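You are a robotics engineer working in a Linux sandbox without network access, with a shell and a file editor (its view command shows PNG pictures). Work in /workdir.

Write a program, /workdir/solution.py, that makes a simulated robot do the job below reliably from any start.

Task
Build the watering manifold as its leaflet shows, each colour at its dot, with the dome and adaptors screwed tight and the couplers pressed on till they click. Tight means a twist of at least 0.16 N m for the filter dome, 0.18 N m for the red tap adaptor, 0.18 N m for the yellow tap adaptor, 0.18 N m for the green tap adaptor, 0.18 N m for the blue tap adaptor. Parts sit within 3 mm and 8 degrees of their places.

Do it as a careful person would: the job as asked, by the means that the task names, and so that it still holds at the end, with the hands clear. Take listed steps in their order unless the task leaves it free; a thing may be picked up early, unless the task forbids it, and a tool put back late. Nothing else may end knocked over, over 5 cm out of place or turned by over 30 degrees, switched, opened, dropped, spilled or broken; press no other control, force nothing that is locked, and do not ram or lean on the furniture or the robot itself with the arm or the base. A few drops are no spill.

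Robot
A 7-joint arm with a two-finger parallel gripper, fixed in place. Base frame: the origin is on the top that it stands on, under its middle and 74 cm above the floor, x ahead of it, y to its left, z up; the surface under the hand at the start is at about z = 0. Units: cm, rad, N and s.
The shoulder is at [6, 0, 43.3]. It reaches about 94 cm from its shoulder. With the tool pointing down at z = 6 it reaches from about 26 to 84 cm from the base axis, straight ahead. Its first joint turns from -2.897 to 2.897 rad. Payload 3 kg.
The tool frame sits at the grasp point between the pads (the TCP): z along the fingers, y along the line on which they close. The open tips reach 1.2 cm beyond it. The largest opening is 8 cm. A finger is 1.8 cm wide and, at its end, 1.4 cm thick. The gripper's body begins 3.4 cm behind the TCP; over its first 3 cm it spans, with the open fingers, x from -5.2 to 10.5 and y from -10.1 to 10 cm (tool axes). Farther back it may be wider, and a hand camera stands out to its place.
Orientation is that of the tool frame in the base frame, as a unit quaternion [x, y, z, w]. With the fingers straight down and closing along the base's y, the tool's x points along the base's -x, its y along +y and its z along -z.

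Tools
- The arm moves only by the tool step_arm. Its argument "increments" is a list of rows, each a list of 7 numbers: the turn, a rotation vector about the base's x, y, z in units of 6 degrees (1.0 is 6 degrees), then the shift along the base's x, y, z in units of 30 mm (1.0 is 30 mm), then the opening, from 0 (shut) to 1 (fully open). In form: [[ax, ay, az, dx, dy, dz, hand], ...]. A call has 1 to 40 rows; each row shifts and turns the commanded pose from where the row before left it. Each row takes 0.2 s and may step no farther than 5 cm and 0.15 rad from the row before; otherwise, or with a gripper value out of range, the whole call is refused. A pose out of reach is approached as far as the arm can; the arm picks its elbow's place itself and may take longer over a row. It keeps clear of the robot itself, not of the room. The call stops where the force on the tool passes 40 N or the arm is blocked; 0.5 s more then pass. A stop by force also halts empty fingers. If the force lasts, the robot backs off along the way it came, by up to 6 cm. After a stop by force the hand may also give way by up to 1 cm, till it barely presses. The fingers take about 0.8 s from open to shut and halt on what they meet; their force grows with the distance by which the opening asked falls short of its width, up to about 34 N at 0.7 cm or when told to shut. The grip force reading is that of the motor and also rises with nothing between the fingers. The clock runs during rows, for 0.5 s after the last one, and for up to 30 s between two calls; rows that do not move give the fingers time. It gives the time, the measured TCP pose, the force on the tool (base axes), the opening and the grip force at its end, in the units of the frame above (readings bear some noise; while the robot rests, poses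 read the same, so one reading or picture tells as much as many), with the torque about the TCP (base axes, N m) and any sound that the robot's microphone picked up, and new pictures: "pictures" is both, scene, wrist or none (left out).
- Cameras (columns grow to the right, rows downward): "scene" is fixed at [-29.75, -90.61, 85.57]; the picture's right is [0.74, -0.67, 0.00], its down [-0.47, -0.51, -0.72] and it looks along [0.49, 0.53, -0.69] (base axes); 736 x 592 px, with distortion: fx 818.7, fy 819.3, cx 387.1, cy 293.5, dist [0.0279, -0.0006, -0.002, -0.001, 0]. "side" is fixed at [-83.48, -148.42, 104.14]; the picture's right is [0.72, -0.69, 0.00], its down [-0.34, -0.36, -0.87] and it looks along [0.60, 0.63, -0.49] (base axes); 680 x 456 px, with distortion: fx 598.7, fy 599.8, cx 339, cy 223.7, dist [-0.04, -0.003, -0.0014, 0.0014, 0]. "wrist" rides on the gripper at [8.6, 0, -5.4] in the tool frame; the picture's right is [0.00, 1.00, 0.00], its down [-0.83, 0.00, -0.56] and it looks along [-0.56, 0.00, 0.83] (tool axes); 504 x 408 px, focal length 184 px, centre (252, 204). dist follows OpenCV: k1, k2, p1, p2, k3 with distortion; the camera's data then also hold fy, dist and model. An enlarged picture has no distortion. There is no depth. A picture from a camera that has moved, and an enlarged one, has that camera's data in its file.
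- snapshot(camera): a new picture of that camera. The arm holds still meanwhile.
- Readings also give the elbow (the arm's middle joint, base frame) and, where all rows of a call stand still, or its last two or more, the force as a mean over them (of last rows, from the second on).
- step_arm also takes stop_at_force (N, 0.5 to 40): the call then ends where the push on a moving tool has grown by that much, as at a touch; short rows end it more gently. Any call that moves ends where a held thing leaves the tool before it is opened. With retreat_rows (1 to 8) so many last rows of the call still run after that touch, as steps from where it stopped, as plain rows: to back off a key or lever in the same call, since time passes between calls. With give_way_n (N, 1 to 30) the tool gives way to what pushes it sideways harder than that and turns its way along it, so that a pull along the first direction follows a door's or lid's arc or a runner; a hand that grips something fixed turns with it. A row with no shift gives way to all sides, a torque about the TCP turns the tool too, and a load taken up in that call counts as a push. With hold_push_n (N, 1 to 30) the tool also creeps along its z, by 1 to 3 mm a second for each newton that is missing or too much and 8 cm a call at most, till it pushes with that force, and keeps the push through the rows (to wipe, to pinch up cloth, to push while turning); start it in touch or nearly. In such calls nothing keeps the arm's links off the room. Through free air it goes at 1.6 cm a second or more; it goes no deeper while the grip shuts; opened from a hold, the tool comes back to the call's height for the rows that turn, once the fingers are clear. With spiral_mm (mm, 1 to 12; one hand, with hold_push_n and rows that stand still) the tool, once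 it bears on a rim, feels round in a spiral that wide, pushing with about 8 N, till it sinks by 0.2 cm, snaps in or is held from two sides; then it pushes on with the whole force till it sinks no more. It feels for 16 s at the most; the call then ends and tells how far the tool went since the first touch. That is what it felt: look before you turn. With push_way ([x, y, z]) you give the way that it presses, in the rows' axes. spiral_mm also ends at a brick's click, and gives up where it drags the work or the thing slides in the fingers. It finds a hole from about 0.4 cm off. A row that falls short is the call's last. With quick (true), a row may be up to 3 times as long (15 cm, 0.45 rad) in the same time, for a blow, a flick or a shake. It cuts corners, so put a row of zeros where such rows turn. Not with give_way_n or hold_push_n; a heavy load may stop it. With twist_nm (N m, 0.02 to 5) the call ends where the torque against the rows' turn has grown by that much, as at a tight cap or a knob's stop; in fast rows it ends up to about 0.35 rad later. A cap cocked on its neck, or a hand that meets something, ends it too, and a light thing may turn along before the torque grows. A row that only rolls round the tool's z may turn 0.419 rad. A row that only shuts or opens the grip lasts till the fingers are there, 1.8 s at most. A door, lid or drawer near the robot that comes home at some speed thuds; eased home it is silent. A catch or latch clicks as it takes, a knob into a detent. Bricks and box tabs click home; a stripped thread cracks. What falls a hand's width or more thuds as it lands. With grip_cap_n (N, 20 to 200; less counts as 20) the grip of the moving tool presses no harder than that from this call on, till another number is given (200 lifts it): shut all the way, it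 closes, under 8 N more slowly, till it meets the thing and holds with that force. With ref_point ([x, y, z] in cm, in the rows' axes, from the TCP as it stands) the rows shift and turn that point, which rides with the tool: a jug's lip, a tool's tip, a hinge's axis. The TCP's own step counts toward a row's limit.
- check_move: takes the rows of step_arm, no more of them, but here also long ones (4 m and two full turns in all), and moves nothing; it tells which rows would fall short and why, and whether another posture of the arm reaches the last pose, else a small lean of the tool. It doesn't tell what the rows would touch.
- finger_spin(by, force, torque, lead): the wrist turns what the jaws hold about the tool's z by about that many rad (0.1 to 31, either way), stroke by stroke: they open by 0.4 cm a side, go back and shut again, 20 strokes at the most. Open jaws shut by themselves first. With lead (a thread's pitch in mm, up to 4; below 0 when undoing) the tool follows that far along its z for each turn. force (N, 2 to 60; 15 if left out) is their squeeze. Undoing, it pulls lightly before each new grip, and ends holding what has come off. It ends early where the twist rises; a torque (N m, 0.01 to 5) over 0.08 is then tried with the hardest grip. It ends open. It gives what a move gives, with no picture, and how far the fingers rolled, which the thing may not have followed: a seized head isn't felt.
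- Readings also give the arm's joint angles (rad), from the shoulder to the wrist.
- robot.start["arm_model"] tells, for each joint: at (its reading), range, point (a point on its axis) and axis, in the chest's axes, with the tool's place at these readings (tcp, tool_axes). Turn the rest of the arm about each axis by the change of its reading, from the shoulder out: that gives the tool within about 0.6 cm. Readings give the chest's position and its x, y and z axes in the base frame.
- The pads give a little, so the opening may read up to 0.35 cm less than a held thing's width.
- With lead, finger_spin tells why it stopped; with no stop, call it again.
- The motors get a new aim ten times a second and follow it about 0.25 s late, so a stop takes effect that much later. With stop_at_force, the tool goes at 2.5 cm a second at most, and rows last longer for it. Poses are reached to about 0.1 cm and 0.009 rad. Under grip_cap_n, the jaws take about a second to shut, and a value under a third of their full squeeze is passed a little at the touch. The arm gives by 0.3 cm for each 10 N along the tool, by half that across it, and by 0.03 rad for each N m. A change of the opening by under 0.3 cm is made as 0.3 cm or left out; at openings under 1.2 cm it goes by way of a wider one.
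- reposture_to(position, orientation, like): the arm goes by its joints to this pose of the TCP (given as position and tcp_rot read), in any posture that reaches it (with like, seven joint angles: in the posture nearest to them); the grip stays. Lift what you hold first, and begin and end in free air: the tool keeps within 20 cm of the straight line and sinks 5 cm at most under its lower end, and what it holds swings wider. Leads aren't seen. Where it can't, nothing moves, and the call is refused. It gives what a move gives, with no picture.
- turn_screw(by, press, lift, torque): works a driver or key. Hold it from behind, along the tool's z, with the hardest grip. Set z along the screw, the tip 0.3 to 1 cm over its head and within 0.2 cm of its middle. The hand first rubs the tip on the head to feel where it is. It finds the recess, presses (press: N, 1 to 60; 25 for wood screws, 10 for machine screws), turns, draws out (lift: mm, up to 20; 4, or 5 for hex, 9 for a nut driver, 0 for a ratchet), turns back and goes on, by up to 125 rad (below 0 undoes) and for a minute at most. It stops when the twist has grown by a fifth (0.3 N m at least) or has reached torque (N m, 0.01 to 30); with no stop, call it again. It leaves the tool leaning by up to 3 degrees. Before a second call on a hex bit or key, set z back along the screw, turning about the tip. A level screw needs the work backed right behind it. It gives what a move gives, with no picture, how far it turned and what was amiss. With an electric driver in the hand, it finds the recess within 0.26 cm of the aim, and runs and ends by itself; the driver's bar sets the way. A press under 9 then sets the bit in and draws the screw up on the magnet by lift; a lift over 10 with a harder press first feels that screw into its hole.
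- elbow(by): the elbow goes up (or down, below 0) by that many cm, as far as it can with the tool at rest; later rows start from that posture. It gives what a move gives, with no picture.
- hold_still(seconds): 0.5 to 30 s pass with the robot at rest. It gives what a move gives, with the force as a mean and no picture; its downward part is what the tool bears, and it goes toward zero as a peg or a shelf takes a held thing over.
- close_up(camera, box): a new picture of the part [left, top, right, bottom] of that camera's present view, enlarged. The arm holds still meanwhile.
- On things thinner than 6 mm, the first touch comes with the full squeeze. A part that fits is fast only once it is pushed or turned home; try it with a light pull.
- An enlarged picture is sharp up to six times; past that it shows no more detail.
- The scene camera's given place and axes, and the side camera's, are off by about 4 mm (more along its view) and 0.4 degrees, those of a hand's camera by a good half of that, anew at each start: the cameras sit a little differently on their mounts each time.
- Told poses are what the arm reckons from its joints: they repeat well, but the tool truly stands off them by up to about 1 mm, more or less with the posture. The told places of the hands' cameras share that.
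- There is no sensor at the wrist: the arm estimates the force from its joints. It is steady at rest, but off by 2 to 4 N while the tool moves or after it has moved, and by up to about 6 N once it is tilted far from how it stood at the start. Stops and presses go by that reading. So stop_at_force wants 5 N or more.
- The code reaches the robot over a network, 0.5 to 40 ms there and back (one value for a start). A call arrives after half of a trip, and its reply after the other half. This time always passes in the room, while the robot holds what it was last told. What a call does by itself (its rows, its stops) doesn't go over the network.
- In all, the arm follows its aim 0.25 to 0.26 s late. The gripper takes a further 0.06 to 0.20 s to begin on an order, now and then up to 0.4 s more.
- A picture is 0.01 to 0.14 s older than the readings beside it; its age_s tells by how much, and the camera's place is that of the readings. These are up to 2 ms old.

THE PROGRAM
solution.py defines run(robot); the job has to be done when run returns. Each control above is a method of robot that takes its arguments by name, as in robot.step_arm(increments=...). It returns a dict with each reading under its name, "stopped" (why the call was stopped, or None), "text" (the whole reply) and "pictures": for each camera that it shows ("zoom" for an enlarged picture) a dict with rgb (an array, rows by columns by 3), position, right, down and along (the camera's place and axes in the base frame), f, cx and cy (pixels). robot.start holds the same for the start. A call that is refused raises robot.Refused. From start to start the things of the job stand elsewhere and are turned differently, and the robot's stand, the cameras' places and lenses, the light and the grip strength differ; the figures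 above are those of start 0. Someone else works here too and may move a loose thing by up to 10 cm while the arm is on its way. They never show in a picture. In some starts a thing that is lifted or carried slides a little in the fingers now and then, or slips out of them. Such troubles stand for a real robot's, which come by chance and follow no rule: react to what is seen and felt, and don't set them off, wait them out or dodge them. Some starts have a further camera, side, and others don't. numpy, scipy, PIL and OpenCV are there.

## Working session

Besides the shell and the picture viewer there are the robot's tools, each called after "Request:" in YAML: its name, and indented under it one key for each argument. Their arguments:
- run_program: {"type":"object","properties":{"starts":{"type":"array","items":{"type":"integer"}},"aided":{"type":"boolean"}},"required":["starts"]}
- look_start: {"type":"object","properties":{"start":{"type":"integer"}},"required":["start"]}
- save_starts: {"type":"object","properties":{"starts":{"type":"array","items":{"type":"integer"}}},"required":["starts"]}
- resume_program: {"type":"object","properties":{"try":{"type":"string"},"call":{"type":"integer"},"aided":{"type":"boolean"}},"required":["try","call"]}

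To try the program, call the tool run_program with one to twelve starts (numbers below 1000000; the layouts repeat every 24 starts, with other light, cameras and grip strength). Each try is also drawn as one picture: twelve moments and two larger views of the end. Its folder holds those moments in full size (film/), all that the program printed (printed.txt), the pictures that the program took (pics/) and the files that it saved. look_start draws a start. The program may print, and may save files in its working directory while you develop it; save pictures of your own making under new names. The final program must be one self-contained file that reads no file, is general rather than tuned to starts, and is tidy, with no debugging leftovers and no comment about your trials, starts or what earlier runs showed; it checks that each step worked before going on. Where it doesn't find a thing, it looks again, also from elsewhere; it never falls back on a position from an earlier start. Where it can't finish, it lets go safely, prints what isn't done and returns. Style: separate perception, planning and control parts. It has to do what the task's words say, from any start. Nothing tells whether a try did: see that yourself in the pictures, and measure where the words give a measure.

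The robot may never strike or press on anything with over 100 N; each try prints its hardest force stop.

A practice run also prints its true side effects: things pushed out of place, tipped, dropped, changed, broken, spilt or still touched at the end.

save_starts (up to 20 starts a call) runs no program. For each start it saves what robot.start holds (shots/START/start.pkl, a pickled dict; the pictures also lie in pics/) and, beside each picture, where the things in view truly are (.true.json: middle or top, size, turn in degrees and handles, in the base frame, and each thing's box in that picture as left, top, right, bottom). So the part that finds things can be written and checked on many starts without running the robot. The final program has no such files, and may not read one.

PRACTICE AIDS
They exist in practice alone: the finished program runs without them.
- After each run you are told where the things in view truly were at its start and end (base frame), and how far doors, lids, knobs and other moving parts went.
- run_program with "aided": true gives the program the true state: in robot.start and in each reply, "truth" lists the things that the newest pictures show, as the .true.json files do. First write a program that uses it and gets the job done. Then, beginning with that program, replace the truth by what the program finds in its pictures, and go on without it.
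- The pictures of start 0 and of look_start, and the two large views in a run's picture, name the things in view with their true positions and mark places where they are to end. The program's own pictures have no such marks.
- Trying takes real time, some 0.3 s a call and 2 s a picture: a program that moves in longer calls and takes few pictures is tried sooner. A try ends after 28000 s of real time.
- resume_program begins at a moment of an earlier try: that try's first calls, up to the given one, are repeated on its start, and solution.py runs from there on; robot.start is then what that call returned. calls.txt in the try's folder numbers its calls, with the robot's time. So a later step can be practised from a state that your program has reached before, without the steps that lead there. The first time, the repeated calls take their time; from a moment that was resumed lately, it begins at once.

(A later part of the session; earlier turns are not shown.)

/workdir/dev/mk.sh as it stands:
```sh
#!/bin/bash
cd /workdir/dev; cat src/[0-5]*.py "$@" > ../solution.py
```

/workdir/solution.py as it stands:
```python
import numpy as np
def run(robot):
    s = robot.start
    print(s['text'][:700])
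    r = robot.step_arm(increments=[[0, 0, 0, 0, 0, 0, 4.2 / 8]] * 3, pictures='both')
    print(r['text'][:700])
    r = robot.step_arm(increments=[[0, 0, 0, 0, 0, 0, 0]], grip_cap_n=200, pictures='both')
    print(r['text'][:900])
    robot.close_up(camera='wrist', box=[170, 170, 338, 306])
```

Request:
resume_program:
  try: "030_start149"
  call: 403
  aided: true

```text
start 149: the program ran to its end; ended at 612 s after 3 calls; force stops 0; side effects: mf insert0 is still touched; picture: runs/031_start149/film.png
truly, at the start (base frame, cm): watering manifold middle [39.5, 37.3, 3.8], turned -90.0 degrees; filter screen middle [29.9, 68.5, 3.0], turned 33.0 degrees; flow insert middle [23.4, -5.6, 1.3], turned -149.0 degrees; flow insert middle [56.7, 9.1, 1.3], turned 123.0 degrees; flow insert middle [43.0, 5.7, 1.3], turned -118.0 degrees; flow insert middle [27.5, 36.6, 1.3], turned -63.0 degrees; filter dome middle [43.9, 69.4, 2.4], turned 4.0 degrees; red tap adaptor middle [17.7, 60.5, 1.6], turned -74.0 degrees; red hose coupler middle [18.5, 0.8, 1.5], turned 127.0 degrees; yellow tap adaptor middle [23.6, 42.9, 1.6], turned 16.0 degrees; yellow hose coupler middle [24.7, 28.6, 1.5], turned -30.0 degrees; green tap adaptor middle [10.6, 60.4, 2.5], turned 179.0 degrees; green hose coupler middle [40.2, -3.9, 1.5], turned -171.0 degrees; blue tap adaptor middle [34.5, 59.5, 1.6], turned 168.0 degrees; blue hose coupler middle [20.4, 20.8, 1.5], turned 72.0 degrees; leaflet middle [57.3, 34.9, 13.3], turned -91.0 degrees
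truly, at the end (base frame, cm): watering manifold middle [39.6, 37.3, 3.8], turned -90.0 degrees; filter screen middle [39.6, 50.7, 9.0], turned -71.0 degrees; flow insert middle [23.4, -5.7, 1.3], turned -149.0 degrees; flow insert middle [39.6, 43.3, 7.6], turned -106.0 degrees; filter dome middle [39.6, 50.8, 9.5], turned -144.0 degrees; red tap adaptor middle [17.7, 60.5, 1.6], turned -74.0 degrees; red hose coupler middle [18.5, 0.8, 1.5], turned 127.0 degrees; yellow tap adaptor middle [23.6, 42.9, 1.6], turned 16.0 degrees; yellow hose coupler middle [24.7, 28.6, 1.5], turned -30.0 degrees; green tap adaptor middle [10.6, 60.4, 2.5], turned 179.0 degrees; green hose coupler middle [40.2, -3.9, 1.5], turned -171.0 degrees; blue tap adaptor middle [34.5, 59.5, 1.6], turned 168.0 degrees; blue hose coupler middle [20.4, 20.8, 1.5], turned 72.0 degrees; insert block middle [34.5, 8.7, 0.9], turned -90.0 degrees; rubbish wheelie bin lid middle [30.3, -45.0, 11.9], turned to -0.0 degrees (shut 0.0, open 110.0)
truly, parts that move: rubbish wheelie bin lid turns from 0 (shut) to 110 (open) degrees: -0 at the start, -0 to -0 on the way, -0 at the end
time_s: 609.5
position: [23.28, -5.65, 3.0]
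tcp_rot: [0.991, -0.13, 0.002, 0.002]
force: [0.9, -2.2, 5.1]
wrist_torque: [0.21, 0.25, 0.2]
width: 4.19
grasp_force: 0.0
joint angles: [0.358, 0.703, -0.274, 2.735, 2.578, 0.326, 0.948]
elbow: [31.61, 7.2, 62.32]
joints allow a turn about the tool's z of: [0.524, -0.698]
chest position: [0.01, -0.01, 43.3]
chest axes: [[1.0, 0.0, 0.0], [0.0, 1.0, 0.0], [0.0, 0.0, 1.0]]
time_s: 610.6
position: [23.26, -5.66, 3.02]
tcp_rot: [0.991, -0.13, 0.002, 0.002]
force: [0.9, -2.1, 5.0]
mean force: [0.95, -2.21, 5.05]
wrist_torque: [0.2, 0.25, 0.21]
width: 4.19
grasp_force: 0.0
joint angles: [0.358, 0.703, -0.276, 2.735, 2.578, 0.326, 0.948]
elbow: [31.61, 7.2, 62.32]
joints allow a turn about the tool's z of: [0.524, -0.698]
chest position: [0.01, -0.01, 43.3]
chest axes: [[1.0, 0.0, 0.0], [0.0, 1.0, 0.0], [0.0, 0.0, 1.0]]
time_s: 611.8
position: [23.28, -5.68, 3.04]
tcp_rot: [0.991, -0.13, 0.002, 0.002]
force: [0.9, -1.9, 5.4]
mean force: [1.28, -1.83, 5.78]
wrist_torque: [0.24, 0.18, 0.0]
width: 1.12
grasp_force: 40.3
joint angles: [0.358, 0.7, -0.276, 2.737, 2.576, 0.325, 0.948]
elbow: [31.62, 7.09, 62.29]
joints allow a turn about the tool's z of: [0.524, -0.698]
chest position: [0.01, -0.01, 43.3]
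chest axes: [[1.0, 0.0, 0.0001], [0.0, 1.0, 0.0], [-0.0001, 0.0, 1.0]]
```

```bash
cd /workdir/dev; ./mk.sh; wc -l ../solution.py; python unused.py; awk 'length>120' ../solution.py; grep -n -i -E "trial|start [0-9]|run [0-9]|debug|earlier|truth|open\(|pickle|imwrite" ../solution.py
```

```text
2350 ../solution.py
```

```bash
cd /workdir/dev; wc -l src/*.py; cat mk.sh; cat src/00_head.py src/10_kit.py
```

```text
   147 src/00_head.py
   238 src/10_kit.py
   285 src/20_view.py
   307 src/22_parts.py
    89 src/23_stock.py
    40 src/24_eyes.py
   141 src/30_arm.py
   111 src/31_paths.py
   327 src/32_plans.py
    93 src/50_driver.py
   130 src/51_hand.py
   196 src/55_scout.py
   246 src/58_job.py
  2350 total
#!/bin/bash
cd /workdir/dev; cat src/[0-5]*.py "$@" > ../solution.py
"""Build the watering manifold: screen, dome, inserts, adaptors and couplers, in the leaflet's order.

Lengths are in cm, angles in rad unless named degrees; poses are 4 x 4 matrices in the base frame.
The file runs from geometry and the kit's shapes through perception, planning and control to the job.
"""
from contextlib import suppress
from dataclasses import dataclass, field, replace
from functools import cache, cached_property
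from itertools import chain, groupby, product

import cv2
import numpy as np
from scipy.optimize import least_squares
from scipy.spatial.transform import Rotation


class Trouble(Exception):
    """A step did not work out."""
    weight = 1


class Lost(Trouble):
    """A search of the whole bench did not find a part."""
    weight = 3


class NoWay(Trouble):
    """The arm was not moved, as no free way was found for it."""


# ======================================================================================
# Geometry
# ======================================================================================

X, Y, Z = np.eye(3)


def unit(v):
    v = np.asarray(v, float)
    return v / np.maximum(np.linalg.norm(v, axis=-1, keepdims=True), 1e-12)


def spin(axis, angle):
    """Rotation matrices about a unit axis, for one angle or an array of them."""
    angle = np.asarray(angle, float)[..., None, None]
    cross = np.cross(np.eye(3), axis)
    return np.eye(3) + np.sin(angle) * cross + (1 - np.cos(angle)) * (cross @ cross)


def pose(rotation=np.eye(3), position=(0, 0, 0)):
    rotation, position = np.asarray(rotation, float), np.asarray(position, float)
    result = np.zeros(np.broadcast_shapes(rotation.shape[:-2], position.shape[:-1]) + (4, 4))
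    result[..., :3, :3], result[..., :3, 3], result[..., 3, 3] = rotation, position, 1
    return result


def flat_pose(x, y, yaw):
    return pose(spin(Z, yaw), (x, y, 0))


def axis_pose(position, axis):
    """A pose whose z is the given axis."""
    z = unit(axis)
    y = unit(np.cross(Z, z)) if abs(z[2]) < 0.9 else unit(np.cross(z, X))
    return pose(np.column_stack([np.cross(y, z), y, z]), position)


def inverse(frame):
    back = np.swapaxes(frame[..., :3, :3], -1, -2)
    return pose(back, -(back @ frame[..., :3, 3:])[..., 0])


def carry(frame, points):
    """Points given in a frame (or in each of a stack of frames), in the frame's parent."""
    points = np.asarray(points, float)
    if frame.ndim == 2:
        return points @ frame[:3, :3].T + frame[:3, 3]
    return points @ np.swapaxes(frame[..., :3, :3], -1, -2) + frame[..., None, :3, 3]


def shifted(frame, offset):
    return pose(frame[..., :3, :3], frame[..., :3, 3] + offset)


def yaw_of(frame):
    return np.arctan2(frame[1, 0], frame[0, 0])


def angle_between(a, b):
    return np.arccos(np.clip(np.sum(unit(a) * unit(b), axis=-1), -1, 1))


def turn_between(a, b):
    """The rotation vector that takes the orientation of pose a to that of pose b."""
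    return Rotation.from_matrix(b[:3, :3] @ a[:3, :3].T).as_rotvec()


def wrapped(angle):
    return (angle + np.pi) % (2 * np.pi) - np.pi


@dataclass
class Solid:
    """A box (three half sizes) or a cylinder along z (radius and half length) about its pose."""
    pose: np.ndarray
    half: tuple
    margin: float = 0.0

    def distance(self, points):
        local = np.abs((points - self.pose[:3, 3]) @ self.pose[:3, :3])
        if len(self.half) == 2:
            local = np.stack([np.hypot(local[..., 0], local[..., 1]), local[..., 2]], axis=-1)
        beyond = local - self.half
        outside = np.sqrt(np.square(np.maximum(beyond, 0)).sum(axis=-1))
        return outside + np.minimum(beyond.max(axis=-1), 0) - self.margin

    def cuts(self, start, end):
        """Whether the straight lines from start to end pass through the solid."""
        start, end = ((points - self.pose[:3, 3]) @ self.pose[:3, :3] for points in (start, end))
        run, half = end - start + 1e-9, np.array(self.half) + self.margin
        sides = slice(0, 3) if len(half) == 3 else slice(2, 3)
        shares = np.stack([(sign * half[-(sides.stop - sides.start):] - start[..., sides]) / run[..., sides]
                           for sign in (-1, 1)])
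        enter, leave = shares.min(axis=0).max(axis=-1), shares.max(axis=0).min(axis=-1)
        if len(half) == 2:
            square = np.sum(run[..., :2] ** 2, axis=-1)
            nearest = -np.sum(start[..., :2] * run[..., :2], axis=-1) / square
            room = half[0] ** 2 - np.sum((start[..., :2] + nearest[..., None] * run[..., :2]) ** 2, axis=-1)
            chord = np.sign(room) * np.sqrt(np.abs(room) / square)
            enter, leave = np.maximum(enter, nearest - chord), np.minimum(leave, nearest + chord)
        return np.maximum(enter, 0) < np.minimum(leave, 1)


def ring(radius, z, count):
    angles = np.linspace(0, 2 * np.pi, count, endpoint=False)
    return np.column_stack([radius * np.cos(angles), radius * np.sin(angles), np.full(count, z)])


def box(frame, low, high, margin=0.0):
    low, high = np.array(low, float), np.array(high, float)
    return Solid(frame @ pose(position=(low + high) / 2), tuple((high - low) / 2), margin)


def post(frame, radius, bottom, top, x=0.0, y=0.0, margin=0.0):
    return Solid(frame @ pose(position=(x, y, (bottom + top) / 2)), (radius, (top - bottom) / 2), margin)


# ======================================================================================
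# The kit and the bench
# ======================================================================================

COLOURS = ('red', 'yellow', 'green', 'blue')


@dataclass(eq=False)
class Shape:
    """A turned part. Its outline runs from the middle of its bottom round to that of its top,
    as (radius, height, paint of the face that starts there); 'own' is the part's own colour."""
    name: str
    outline: tuple
    rests: tuple        # tilts of the axis, in degrees, at which it stays put on the bench
    stack: tuple        # cylinders that enclose it, each as radius, bottom and top
    barrel: tuple       # bottom and top of the stretch that is gripped from the side
    hold: float         # height of the TCP over the part's bottom when it is held from above
    girth: float        # width between the pads when it is held so
    squeeze: float = 200.0  # cap on the grip, in N

    @cached_property
    def profile(self):
        return np.array([corner[:2] for corner in self.outline], float)

    @cached_property
    def length(self):
        return self.profile[:, 1].max()

    @cached_property
    def radius(self):
        return self.profile[:, 0].max()

    @cached_property
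    def middle(self):
        return np.array([0, 0, self.length / 2])

    @cached_property
    def hull(self):
        return np.vstack([ring(radius, z, 12) for radius, z in self.profile if radius > 0])

    def fits_grip(self, width):
        return abs(width - self.girth) < 0.35

    def resting(self, place, tilt, heading, level=0.0):
        """The pose with its middle over a place, its axis tilted towards a heading, on a level surface."""
        axis = spin(Z, heading) @ (np.sin(tilt), 0, np.cos(tilt))
        lowest = np.min((self.profile[:, 1] - self.length / 2) * np.cos(tilt) - self.profile[:, 0] * np.sin(tilt))
        return axis_pose(np.array([*place[:2], level - lowest]) - self.length / 2 * axis, axis)


SCREEN = Shape('filter screen', (
    (0, 0, 'light'), (1.12, 0, 'light'), (1.25, 0.15, 'orange'), (1.25, 0.6, 'grey'), (1.25, 2.8, 'orange'),
    (1.25, 3.2, 'grey'), (1.25, 5.4, 'orange'), (1.25, 5.85, 'light'), (1.12, 6.0, 'light'), (0, 6.0, None)),
    rests=(0, 90), stack=((1.25, 0, 6.0),), barrel=(0.2, 5.8), hold=5.2, girth=2.45, squeeze=20.0)
DOME = Shape('filter dome', (
    (0, 1.5, 'pale'), (2.05, 1.5, 'dim'), (2.05, 0, 'dim'), (2.4, 0, 'black'), (2.4, 1.6, 'black'),
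    (2.3, 1.7, 'pale'), (2.3, 6.1, 'pale'), (2.0, 6.4, 'pale'), (0, 6.4, None)),
    rests=(0, 90, 180), stack=((2.4, 0, 6.4),), barrel=(1.7, 6.1), hold=5.0, girth=4.7, squeeze=20.0)
INSERT = Shape('flow insert', (
    (0, 0, 'white'), (0.62, 0, 'white'), (0.72, 0.1, 'white'), (0.72, 1.15, 'white'), (1.1, 1.15, 'white'),
    (1.1, 1.45, 'white'), (0.65, 1.45, 'white'), (0.65, 2.4, 'white'), (0.57, 2.5, 'white'), (0, 2.5, None)),
    rests=(0, 71, 116, 180), stack=((0.72, 0, 1.15), (1.1, 1.15, 1.45), (0.65, 1.45, 2.5)), barrel=(1.15, 1.45),
    hold=2.95, girth=1.2)
INSERT_FOOT = 1.23      # an insert that is wider between the pads stands on its head
ADAPTOR = Shape('tap adaptor', (
    (0, 2.0, 'own'), (1.3, 2.0, 'own'), (1.3, 0, 'own'), (1.6, 0, 'own'), (1.6, 2.5, 'own'), (1.48, 2.7, 'own'),
    (0.78, 2.7, 'own'), (0.78, 4.25, 'black'), (0.78, 4.5, 'own'), (0.78, 4.7, 'own'), (0.55, 5.0, 'own'),
    (0, 5.0, None)),
    rests=(0, 90, 110), stack=((1.6, 0, 2.7), (0.78, 2.7, 5.0)), barrel=(0.0, 2.5), hold=2.3, girth=3.1)
COUPLER = Shape('hose coupler', (
    (0, 2.3, 'dim'), (0.9, 2.3, 'own'), (0.9, 0, 'own'), (1.5, 0, 'own'), (1.5, 2.4, 'own'), (1.36, 2.4, 'grey'),
    (1.36, 3.7, 'grey'), (0.8, 4.35, 'grey'), (0.36, 4.35, 'grey'), (0.42, 5.45, 'grey'), (0.3, 6.0, 'grey'),
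    (0, 6.0, None)),
    rests=(0, 90, 115), stack=((1.5, 0, 4.0), (0.55, 4.0, 6.0)), barrel=(0.0, 2.4), hold=3.75, girth=2.6)


@dataclass(eq=False)
class Part:
    shape: Shape
    colour: str
    pose: np.ndarray
    match: float = 1.0      # how well it agreed with the picture

    @property
    def axis(self):
        return self.pose[:3, 2]

    @property
    def middle(self):
        return carry(self.pose, self.shape.middle)

    @property
    def tilt(self):
        return angle_between(self.axis, Z)

    @property
    def nearest_rest(self):
        return min(np.radians(self.shape.rests), key=lambda rest: abs(rest - self.tilt))

    @property
    def beyond_doubt(self):
        return self.match > 0.55

    def turned_over(self):
        return replace(self, pose=self.pose @ pose(spin(Y, np.pi), self.shape.length * Z))

    def lies_like(self, other):
        return np.linalg.norm(self.middle - other.middle) < 0.6 and angle_between(self.axis, other.axis) < 0.2

    def overlaps(self, other):
        return any(solid.distance(b.middle) < 0.2 for a, b in ((self, other), (other, self)) for solid in a.solids())

    def is_twin_of(self, other):
        """Whether both are thought to be the same part, of which the kit has only one."""
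        return self.shape is not INSERT and (self.shape, self.colour) == (other.shape, other.colour)

    def solids(self, margin=0.0):
        return [post(self.pose, *cylinder, margin=margin) for cylinder in self.shape.stack]


# The manifold's frame lies under its middle, x running from the filter to the last outlet.
PLATE_TOP = 1.5
RIM_HEIGHT = 7.5
HOUSING_X = -13.5
OUTLET_SPACING = 6.5
OUTLET_X = -6.0 + OUTLET_SPACING * np.arange(4)
DOTS = np.array([(x, -4.0, PLATE_TOP) for x in OUTLET_X])
DOT_RADIUS = 1.1

# The bench's frame lies at the middle of the leaflet's foot, y pointing behind the leaflet.
LEAFLET_WIDTH, LEAFLET_HEIGHT, LEAFLET_LEAN = 42.0, 29.7, 0.47
BENCH_HALF_WIDTH, BENCH_FRONT, BENCH_BACK = 55.0, -58.0, 19.0
BLOCK_HEIGHT = 1.8
BENCH_TOP = box(pose(), (-300, -300, -50), (300, 300, 0))


def leaflet_face(bench):
    """A frame in the leaflet's face: x along its foot, y up its slope, z towards the reader."""
    return bench @ pose(spin(X, np.pi / 2 - LEAFLET_LEAN))


@dataclass(eq=False)
class Seat:
    """A place on the manifold. The heights are those of the part's bottom."""
    shape: Shape
    colour: str
    x: float
    home: float         # when it is home
    entered: float      # it has found its bore or thread if it gets this far down
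    mouth: float        # where it first meets anything
    fastening: str      # 'drop', 'press', 'screw' or 'click'
    twist: float = 0.0  # N m that count as tight
    filled: bool = False    # its part is on it
    done: bool = False      # and is home and fast

    def __str__(self):
        owner = self.colour or ('' if self.x == HOUSING_X else f'outlet {list(OUTLET_X).index(self.x) + 1}')
        return f'{owner} {self.shape.name}'.strip()


def seats_in_order(dot_colours):
    outlets = list(zip(OUTLET_X, dot_colours))
    return ([Seat(SCREEN, None, HOUSING_X, 6.0, 6.3, RIM_HEIGHT, 'drop'),
             Seat(DOME, None, HOUSING_X, 6.3, 7.15, 12.0, 'screw', 0.16)]
            + [Seat(INSERT, None, x, 6.35, 7.1, RIM_HEIGHT, 'press') for x, _ in outlets]
            + [Seat(ADAPTOR, colour, x, 6.4, 7.15, 8.9, 'screw', 0.18) for x, colour in outlets]
            + [Seat(COUPLER, colour, x, 9.1, 9.8, 11.4, 'click') for x, colour in outlets])


@dataclass
class World:
    """What is known of the bench and of the things on it."""
    manifold: np.ndarray
    bench: np.ndarray
    block: Solid = None
    loose: list = field(default_factory=list)
    seats: list = field(default_factory=list)

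    def on_seat(self, seat, bottom=None):
        frame = self.manifold @ pose(position=(seat.x, 0, seat.home if bottom is None else bottom))
        return Part(seat.shape, seat.colour, frame)

    def leaflet(self):
        half = LEAFLET_WIDTH / 2
        return box(leaflet_face(self.bench), (-half, 0, -9), (half, LEAFLET_HEIGHT, 0), margin=0.5)

    def walls(self):
        return [box(self.bench, (-300, BENCH_BACK, 0), (300, 300, 300)),
                box(self.bench, (-300, -300, 0), (-BENCH_HALF_WIDTH, 300, 300)),
                box(self.bench, (BENCH_HALF_WIDTH, -300, 0), (300, 300, 60))]

    def plate(self):
        return box(self.manifold, (-18, -5.5, 0), (18, 5.5, PLATE_TOP))

    def pipework(self, without=None):
        """The manifold above its plate, with the parts that are on it."""
        frame = self.manifold
        return ([box(frame, (-18, -1.9, PLATE_TOP), (16.8, 1.9, 5.5)),
                 post(frame, 2.3, PLATE_TOP, 5.9, x=HOUSING_X), post(frame, 1.95, 5.9, RIM_HEIGHT, x=HOUSING_X)]
                + [post(frame, 1.3, 5.5, RIM_HEIGHT, x=x) for x in OUTLET_X]
                + [solid for seat in self.seats if seat.filled and seat is not without
                   for solid in self.on_seat(seat).solids()])

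    def solids(self, without=None):
        """Everything that stands on the bench or round it, but for one loose part or that of one seat."""
        return (self.walls() + [self.leaflet(), self.plate()] + self.pipework(without) + [self.block] * bool(self.block)
                + [solid for part in self.loose if part is not without for solid in part.solids()])

    def tallest(self):
        return max([RIM_HEIGHT] + [seat.home + seat.shape.length for seat in self.seats if seat.filled])

    def level_at(self, place, reach=0.0):
        """The height of the surface under a place or within reach of it: the plate, the block or the bench."""
        for solid, height in ((self.plate(), PLATE_TOP), (self.block, BLOCK_HEIGHT)):
            if solid and solid.distance(np.array([*place[:2], 0.75])) < reach:
                return height
        return 0.0

    def note(self, part):
        """Count a part among the loose ones, instead of what was thought to be at its place or to be that part."""
        self.loose = [other for other in self.loose
                      if not (part.overlaps(other) or part.beyond_doubt and part.is_twin_of(other))] + [part]

    def forget(self, part):
        self.loose = [other for other in self.loose if other is not part]

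    def parts_for(self, seat):
        return [part for part in self.loose if part.shape is seat.shape and part.colour == seat.colour]

    def lacks(self, shape, colour):
        """Whether fewer loose parts of a kind are known than there are empty seats for them."""
        seats = [seat for seat in self.seats if seat.shape is shape and seat.colour == colour and not seat.filled]
        return bool(seats) and len(self.parts_for(seats[0])) < len(seats)

    def all_known(self):
        return not any(self.lacks(seat.shape, seat.colour) for seat in self.seats)
```

```bash
cd /workdir/dev; cat src/20_view.py src/23_stock.py src/24_eyes.py
```

```text
# ======================================================================================
# Perception: pictures and paints
# ======================================================================================

HUES = {'red': 2, 'orange': 20, 'wood': 29, 'brass': 42, 'yellow': 47, 'green': 128, 'blue': -140}
HUE_SPREADS = {'red': 12, 'orange': 9, 'brass': 16, 'yellow': 12, 'green': 36, 'blue': 24}
OPPONENTS = np.array([[2 / 3, 0], [-1 / 3, 3 ** -0.5], [-1 / 3, -3 ** -0.5]], np.float32)


def ramp(value, start, end):
    return np.clip((value - start) / (end - start), 0, 1)


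def lookup(image, pixels):
    """Bilinear samples of an image; nan outside it."""
    flat = np.nan_to_num(pixels.reshape(-1, 2) - 0.5, nan=-9).astype(np.float32)
    count, width = len(flat), 1024
    flat = np.vstack([flat, np.zeros((-count % width, 2), np.float32)]).reshape(-1, width, 2)
    values = cv2.remap(image, flat, None, cv2.INTER_LINEAR, borderMode=cv2.BORDER_CONSTANT, borderValue=(np.nan,) * 4)
    return values.reshape(-1, *image.shape[2:])[:count].reshape(pixels.shape[:-1] + image.shape[2:])


@dataclass
class View:
    """A picture with its camera, whose pose has x to the right, y down and z along the view."""
    rgb: np.ndarray
    camera: np.ndarray
    focal: np.ndarray
    centre: np.ndarray
    distortion: tuple = (0,) * 5
    clear_rows: float = np.inf      # farther down the hand itself is in the picture

    @classmethod
    def of(cls, picture):
        axes = Rotation.from_matrix(np.column_stack([picture[key] for key in ('right', 'down', 'along')]))
        return cls(np.asarray(picture['rgb'], np.float32), pose(axes.as_matrix(), picture['position']),
                   np.array([picture['f'], picture.get('fy', picture['f'])], float),
                   np.array([picture['cx'], picture['cy']], float), tuple(picture.get('dist', (0,) * 5)))

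    @property
    def eye(self):
        return self.camera[:3, 3]

    @property
    def size(self):
        return np.array(self.rgb.shape[1::-1])

    def project(self, points):
        local = (points - self.eye) @ self.camera[:3, :3]
        depth = np.where(local[..., 2] > 0.3 * np.linalg.norm(local, axis=-1), local[..., 2], np.nan)
        x, y = local[..., 0] / depth, local[..., 1] / depth
        if any(self.distortion):
            k1, k2, p1, p2, k3 = self.distortion
            r2 = np.minimum(x * x + y * y, 3.0)
            gain = 1 + r2 * (k1 + r2 * (k2 + r2 * k3))
            x, y = (x * gain + 2 * p1 * x * y + p2 * (r2 + 2 * x * x),
                    y * gain + 2 * p2 * x * y + p1 * (r2 + 2 * y * y))
        return np.stack([x, y], axis=-1) * self.focal + self.centre

    def rays(self, pixels):
        """Directions through pixels of a view without distortion."""
        slopes = (pixels - self.centre) / self.focal
        return np.concatenate([slopes, np.ones_like(slopes[..., :1])], axis=-1) @ self.camera[:3, :3].T

    @property
    def pixels(self):
        return np.stack(np.meshgrid(*[np.arange(count) + 0.5 for count in self.size]), axis=-1)

    def exposed_like(self, wide):
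        """This enlarged view at the exposure of a wide one from the same place, which fills in its clipped lights."""
        other = np.nan_to_num(lookup(wide.rgb, wide.project(self.eye + self.rays(self.pixels))))
        sound = (self.rgb < 235) & (other > 20)
        gain = np.median(self.rgb[sound] / other[sound]) if sound.any() else 1.0
        return replace(self, rgb=np.maximum(self.rgb / gain, ramp(self.rgb, 235, 250) * other).astype(np.float32))

    def on_level(self, pixels, level):
        rays = self.rays(pixels)
        return self.eye + rays * ((level - self.eye[2]) / np.minimum(rays[..., 2:], -1e-6))

    def shows(self, points, border=2):
        pixels = self.project(points)
        return ((pixels > border) & (pixels < np.minimum(self.size, (np.inf, self.clear_rows)) - border)).all(axis=-1)

    def colours(self, points):
        return np.where(self.shows(points, 1)[..., None], lookup(self.rgb, self.project(points)), np.nan)

    def patch(self, target, radius, scale):
        """The surroundings of a point, as a camera turned straight at it sees them at `scale` px a cm."""
        size = 2 * int(radius * scale)
        distance = np.linalg.norm(target - self.eye)
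        patch = View(np.empty((size, size, 3)), axis_pose(self.eye, target - self.eye), np.full(2, scale * distance),
                     np.full(2, size / 2))
        coarser = self.focal[0] / ((target - self.eye) @ self.camera[:3, 2]) / scale
        rgb = cv2.GaussianBlur(self.rgb, (0, 0), 0.5 * coarser) if coarser > 1 else self.rgb
        patch.rgb = lookup(rgb, self.project(self.eye + patch.rays(patch.pixels)))
        return patch


class Tints:
    """Lightness, saturation and hue of colours, measured against the grey of the bench."""

    def __init__(self, rgb, grey):
        relative = np.nan_to_num(rgb / grey, nan=1.0)
        self.light = relative.mean(axis=-1)
        headroom = 255 / np.max(grey, axis=-1) - 1
        self.whiteness = (self.light - 1) / np.clip(0.7 * headroom, 0.06, 0.3)
        chroma = relative @ OPPONENTS / np.maximum(self.light, 0.2)[..., None]
        self.saturation = np.linalg.norm(chroma, axis=-1)
        self.hue = np.degrees(np.arctan2(chroma[..., 1], chroma[..., 0]))

    def near_hue(self, hue, tolerance):
        return ramp(np.abs((self.hue - hue + 180) % 360 - 180), 1.5 * tolerance, 0.75 * tolerance)

    def vivid(self, paint, tolerance=None):
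        return ramp(self.saturation, 0.16, 0.32) * self.near_hue(HUES[paint], tolerance or HUE_SPREADS[paint])


def usual_grey(rgb):
    """The median of the dull colours among these."""
    rgb = rgb.reshape(-1, 3)
    rgb = rgb[np.isfinite(rgb[:, 0])]
    dull = np.ptp(rgb, axis=1) < 0.4 * rgb.max(axis=1)
    return np.median(rgb[dull], axis=0) + 1 if dull.sum() > 20 else np.full(3, 128.0)


def level_grid(frame, low, high, step, level):
    xs, ys = (np.arange(a, b, step) for a, b in zip(low, high))
    return carry(frame, np.stack([*np.meshgrid(xs, ys), np.full((len(ys), len(xs)), level)], axis=-1))


def blobs(mask, least):
    """The connected pieces of a mask that have at least so many pixels, as masks."""
    count, labels, stats, _ = cv2.connectedComponentsWithStats(mask.astype(np.uint8))
    return [labels == label for label in range(1, count) if stats[label, cv2.CC_STAT_AREA] >= least]


def hidden(eye, points, solids):
    """Which points lie behind or inside one of the solids, seen from the eye."""
    result = np.zeros(np.broadcast_shapes(np.shape(eye), points.shape)[:-1], bool)
    for solid in solids:
        result |= solid.cuts(eye, points)
    return result


# ======================================================================================
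# Perception: manifold, leaflet and block
# ======================================================================================

def manifold_match(view, grey, frames, colours):
    """How much a view looks like the manifold at each of these frames, from 0 to 1."""
    def tints(points):
        return Tints(view.colours(carry(frames, points)), grey)

    def share(points, evidence):
        return np.where(view.shows(carry(frames, points)), evidence, 0.4).mean(axis=-1)

    def dark(points):
        plate = tints(points)
        return ramp(plate.light / lit_bench, 0.8, 0.65) * (plate.saturation < 0.3)

    around = tints([(x, y, 0) for x in np.linspace(-20, 20, 7) for y in (-8, 8)]).light
    lit_bench = np.percentile(around, 75, axis=-1, keepdims=True)
    pipe = [(x, 0, 4.5) for x in np.arange(-10.0, 16.0)]
    plate = [(x, y, PLATE_TOP) for x in np.linspace(-16.5, 16.5, 16) for y in (-4.2, 4.2)]
    dots = np.max([tints(DOTS).vivid(colour, 18) * [known in (colour, None) for known in colours]
                   for colour in COLOURS], axis=0) * np.maximum(dark(DOTS - 2.2 * X), dark(DOTS + 2.2 * X))
    brass = ramp(share(pipe, tints(pipe).vivid('brass')), 0, 0.25)
    return share(DOTS, dots) ** 2 * brass * share(plate, dark(plate))


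def find_manifold(views, colours=(None,) * len(DOTS)):
    """The manifold's rough frame, from a row of dots in any of the views, or None."""
    step = 0.25
    grid = level_grid(pose(), (-70, -95), (95, 95), step, PLATE_TOP)
    best, best_match = None, 0.36
    for view in views:
        rgb = view.colours(grid)
        grey = usual_grey(rgb)
        tints = Tints(rgb, grey)
        spots = [grid[blob].mean(axis=0) for colour in COLOURS
                 for blob in blobs(tints.vivid(colour, 18) > 0.5, 1.0 / step ** 2) if blob.sum() < 9 / step ** 2]
        frames = []
        for a, b in product(spots, spots):
            gaps = np.linalg.norm(b - a) / OUTLET_SPACING
            if 1 <= round(gaps) <= 3 and abs(gaps / round(gaps) - 1) < 0.1:
                row = flat_pose(*(a + b)[:2] / 2, np.arctan2(b[1] - a[1], b[0] - a[0]))
                frames += [row @ flat_pose(-x - round(gaps) * OUTLET_SPACING / 2, -DOTS[0, 1], 0)
                           for x in OUTLET_X[:-round(gaps)]]
        if frames:
            matches = manifold_match(view, grey, np.array(frames), colours)
            if matches.max() > best_match:
                best, best_match = frames[matches.argmax()], matches.max()
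    return best


def find_dots(view, manifold, reach):
    """The dots that a view shows whole, each within reach of its place: (number, colour, pixel)."""
    step, found = 0.04, []
    for number, dot in enumerate(DOTS):
        span = DOT_RADIUS + reach + 0.3
        grid = level_grid(manifold, dot[:2] - span, dot[:2] + span, step, PLATE_TOP)
        rgb = view.colours(grid)
        tints = Tints(rgb, usual_grey(rgb) * 2)
        for colour in COLOURS:
            for blob in blobs(tints.vivid(colour, 18) > 0.5, 2.5 / step ** 2):
                disc = dot_disc(np.nan_to_num(rgb), grid, grid[blob].mean(axis=0), step)
                if disc is not None and view.shows(disc + ring(DOT_RADIUS + 0.2, 0, 8)).all():
                    found.append((number, colour, view.project(disc)))
    return found


def dot_disc(rgb, grid, guess, step):
    """The middle of the disc about a guess, cut out halfway between its colour and the plate's."""
    distance = np.linalg.norm(grid - guess, axis=-1)
    inner = np.median(rgb[distance < 0.6 * DOT_RADIUS], axis=0)
    outer = np.median(rgb[np.abs(distance - DOT_RADIUS - 0.3) < 0.08], axis=0)
    share = (rgb - outer) @ (inner - outer) / max(np.sum((inner - outer) ** 2), 1.0)
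    points = grid[(share > 0.5) & (distance < DOT_RADIUS + 0.3)]
    if abs(np.sqrt(len(points) / np.pi) * step - DOT_RADIUS) > 0.13:
        return None
    spread = np.sqrt(np.linalg.eigvalsh(np.cov(points[:, :2].T)))
    return points.mean(axis=0) if spread[1] < 1.1 * spread[0] and spread[1] < 0.58 * DOT_RADIUS else None


def dot_misfit(view, camera, dot, pixel):
    """By how many cm a dot is seen beside its place, if the view was taken from this pose."""
    return (replace(view, camera=camera).project(dot) - pixel) * np.linalg.norm(dot - view.eye) / view.focal


def fit_within(leeway, misfits):
    """The unknowns, each thought to be within its leeway of zero, with the least misfits; and the largest misfit."""
    leeway = np.array(leeway, float)
    best = least_squares(lambda x: np.r_[np.ravel(misfits(x)) / 0.01, x / leeway], 0 * leeway, x_scale=leeway,
                         loss='soft_l1', f_scale=2.0).x
    return best, np.abs(misfits(best)).max()


def fit_manifold(manifold, view, sightings):
    """The manifold's frame that explains a view's dots, given as (number, pixel); and the largest misfit."""
    def frame(x):
        return flat_pose(*manifold[:2, 3], yaw_of(manifold)) @ pose(spin(Z, x[3]), x[:3])

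    best, misfit = fit_within([5, 5, 0.05, 0.1], lambda x: [
        dot_misfit(view, view.camera, carry(frame(x), DOTS[number]), pixel) for number, pixel in sightings])
    return frame(best), misfit


def fit_camera_error(manifold, views, sightings):
    """The manifold's frame and the error in the hand camera's told pose, and the largest misfit.

    Each view has its sightings of dots, as (number, pixel), and may be a little off its told place."""
    def frames(x):
        return manifold @ flat_pose(*x[:3]), pose(Rotation.from_rotvec(x[3:6]).as_matrix(), x[6:9])

    def misfits(x):
        frame, error = frames(x)
        return [dot_misfit(view, shifted(view.camera @ error, offset), carry(frame, DOTS[number]), pixel)
                for view, seen, offset in zip(views, sightings, x[9:].reshape(-1, 3)) for number, pixel in seen]

    best, misfit = fit_within([5, 5, 0.2] + [0.004] * 3 + [0.25] * 3 + [0.04] * 3 * len(views), misfits)
    return *frames(best), misfit


def find_bench(views, manifold):
    """The bench's frame, from the outline of the leaflet, which is lighter than it and stands behind the manifold."""
    if manifold[:3, 1] @ manifold[:3, 3] < 0:
        manifold = manifold @ flat_pose(0, 0, np.pi)
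    half, along = LEAFLET_WIDTH / 2, np.linspace(0.04, 0.96, 9)
    outline = np.array([((2 * t - 1) * half, y, 0) for y in (0, LEAFLET_HEIGHT) for t in along]
                       + [(x, t * LEAFLET_HEIGHT, 0) for x in (-half, half) for t in along])
    inward = np.repeat([Y, -Y, X, -X], len(along), axis=0)
    front = carry(manifold, [(x, y, 0) for x in range(-24, 25, 2) for y in (-12, -10, -8)])
    bench = manifold @ flat_pose(0, 8.5, 0)
    for spans, steps, gap in (((12, 4.5, 0.2), (1, 0.75, 0.025), 0.8), ((1.2, 1.2, 0.03), (0.3, 0.3, 0.01), 0.5)):
        offsets = np.array(list(product(*(np.arange(-s, s + 1e-6, d) for s, d in zip(spans, steps)))))
        frames = np.array([bench @ flat_pose(*offset) for offset in offsets])
        total = -np.sum((offsets / (12, 5, 0.25)) ** 2, axis=1)
        for view in views:
            inside, outside = (np.maximum(view.colours(carry(leaflet_face(frames), outline + side * gap * inward)),
                                          usual_grey(view.colours(front)))[..., 1] for side in (0.8, -1.2))
            total += np.nansum(np.clip((inside - outside) / (inside + outside), -0.15, 0.15), axis=1)
        bench = frames[total.argmax()]
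    return bench


# ======================================================================================
# Perception: taking stock of the bench, and the cameras
# ======================================================================================

@dataclass
class Spot:
    """Something seen on the bench, with the shapes and the colour that it may have."""
    place: np.ndarray
    shapes: tuple
    colour: str = None


class Overview:
    """A wide view of the hand camera, laid flat on the bench."""

    STEP = 0.2
    LEVEL = 1.6
    BORDER = 2.5

    def __init__(self, view, world):
        self.view, self.world = view, world
        middle = carry(inverse(world.bench), view.eye)[:2]
        span = min(1.5 * view.eye[2], 50)
        low = np.maximum(middle - span, np.array([-BENCH_HALF_WIDTH, BENCH_FRONT]) + self.BORDER)
        high = np.minimum(middle + span, np.array([BENCH_HALF_WIDTH, BENCH_BACK]) - self.BORDER)
        self.grid = level_grid(world.bench, low, high, self.STEP, self.LEVEL)
        self.clear = self.sees(self.grid)
        rgb = np.where(self.clear[..., None], view.colours(self.grid), np.nan)
        self.tints = Tints(rgb, self.background(rgb))

    def sees(self, points):
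        """Whether points are in the picture, sharp enough, and not behind anything that is known to be there."""
        world, offset = self.world, points - self.view.eye
        distance = np.linalg.norm(offset, axis=-1)
        seen = self.view.shows(points, 5) & (distance < 54) & (-offset[..., 2] > 0.6 * distance)
        print_on_plate = [post(world.manifold, DOT_RADIUS, 0, self.LEVEL, *dot[:2]) for dot in DOTS]
        print_on_plate.append(box(world.manifold, (-16.7, -4.7, 0), (-10.3, -3.3, self.LEVEL)))
        masks = [replace(solid, margin=solid.margin + 0.4)
                 for solid in world.pipework() + print_on_plate + [world.leaflet()] + BODY]
        masks.append(box(world.bench, (-LEAFLET_WIDTH / 2 - 1, -1, 0), (LEAFLET_WIDTH / 2 + 1, BENCH_BACK, 2)))
        seen[seen] = ~hidden(self.view.eye, points[seen], masks)
        return seen

    def background(self, rgb):
        """The bench's own grey at each place, which changes slowly with the light."""
        coarse = rgb[::4, ::4].copy()
        coarse[self.world.plate().distance(self.grid[::4, ::4]) < 1.5] = np.nan
        coarse = np.where(np.isnan(coarse), usual_grey(coarse), coarse)
        smooth = cv2.blur(cv2.medianBlur(coarse.astype(np.uint8), 25).astype(np.float32), (7, 7))
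        return cv2.resize(smooth, rgb.shape[1::-1]) + 1

    @cached_property
    def wood(self):
        tints = self.tints
        mask = (tints.near_hue(HUES['wood'], 9) > 0.5) & (tints.saturation > 0.12) & (tints.saturation < 0.55)
        return max(blobs(mask, 20 / self.STEP ** 2), key=np.sum, default=None)

    def block(self):
        """A box round the wooden block and whether all of it is in view, or None."""
        if self.wood is None:
            return None
        middle, size, degrees = cv2.minAreaRect(self.grid[self.wood][:, :2].astype(np.float32))
        half = np.array(size) / 2
        whole = self.clear[cv2.dilate(self.wood.astype(np.uint8), np.ones((5, 5))) > 0].all()
        return box(flat_pose(*middle, np.radians(degrees)), (*-half, 0), (*half, BLOCK_HEIGHT)), whole

    def spots(self):
        """The places where something stands out from the bench, the surest kinds first."""
        tints = self.tints
        off_wood = True if self.wood is None else cv2.dilate(self.wood.astype(np.uint8), np.ones((7, 7))) == 0
        kinds = [(tints.vivid(colour) > 0.5, 0.6, (ADAPTOR, COUPLER), colour) for colour in COLOURS]
        white = (tints.whiteness > 0.66) & (tints.saturation < 0.17)
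        orange = (tints.near_hue(HUES['orange'], 9) > 0.5) & (tints.saturation > 0.17) & off_wood
        kinds += [(white, 0.8, (INSERT, SCREEN, DOME), None), (orange, 0.4, (SCREEN,), None)]
        return [Spot(self.grid[blob].mean(axis=0), shapes, colour) for mask, least, shapes, colour in kinds
                for blob in blobs(mask & self.clear, least / self.STEP ** 2)
                if blob.sum() < 70 / self.STEP ** 2 and (INSERT not in shapes or self.stands_out(blob))]

    def stands_out(self, blob):
        """Whether a blob is lighter than the bench on nearly all sides."""
        near, far = (cv2.dilate(blob.astype(np.uint8), np.ones((size, size))) > 0 for size in (5, 11))
        inside, around = self.tints.whiteness[blob], self.tints.whiteness[far & ~near & self.clear]
        return len(around) > 0.5 * np.sum(far & ~near) and inside.mean() > np.percentile(around, 75) + 0.45

    def explains(self, part, spot):
        beyond = spot.place + 2 * unit(spot.place - self.view.eye)
        return spot.colour in (None, part.colour) and hidden(self.view.eye, beyond, part.solids(0.5))


class Eyes:
    """Takes the pictures, and makes up for the error in the hand camera's told pose."""

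    FINGER_ROW = 0.61

    def __init__(self, robot, tool):
        self.robot = robot
        self.lens = View.of(robot.start['pictures']['wrist'])
        self.lens.clear_rows = self.FINGER_ROW * self.lens.size[1]
        self.mount = inverse(tool) @ self.lens.camera
        self.error = pose()
        self.latest = self.lens

    def expected(self, tool):
        """The hand camera's view from a pose of the tool, without a fresh picture."""
        return replace(self.lens, camera=tool @ self.mount @ self.error)

    def fixed(self):
        return [View.of(self.robot.snapshot(camera=name)['pictures'][name])
                for name in self.robot.start['pictures'] if name != 'wrist']

    def wide(self):
        view = View.of(self.robot.snapshot(camera='wrist')['pictures']['wrist'])
        self.latest = replace(view, camera=view.camera @ self.error, clear_rows=self.lens.clear_rows)
        return self.latest

    def close(self, tool, target, radius):
        """An enlarged picture of what lies within a radius of the target."""
        lens = self.expected(tool)
        pixels = lens.project(carry(axis_pose(target, target - lens.eye), ring(radius, 0, 12)))
        low, high = np.nanmin(pixels, axis=0), np.nanmax(pixels, axis=0)
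        half = np.clip(np.max((high - low) / lens.size), 1 / 6, 1) * lens.size / 2
        middle = np.clip((low + high) / 2, half, lens.size - half)
        reply = self.robot.close_up(camera='wrist', box=np.r_[middle - half, middle + half].tolist())
        view = View.of(reply['pictures']['zoom'])
        view.camera = view.camera @ self.error
        same_place = np.allclose(self.latest.camera, view.camera, atol=0.01)
        return view.exposed_like(self.latest if same_place else self.wide())
```

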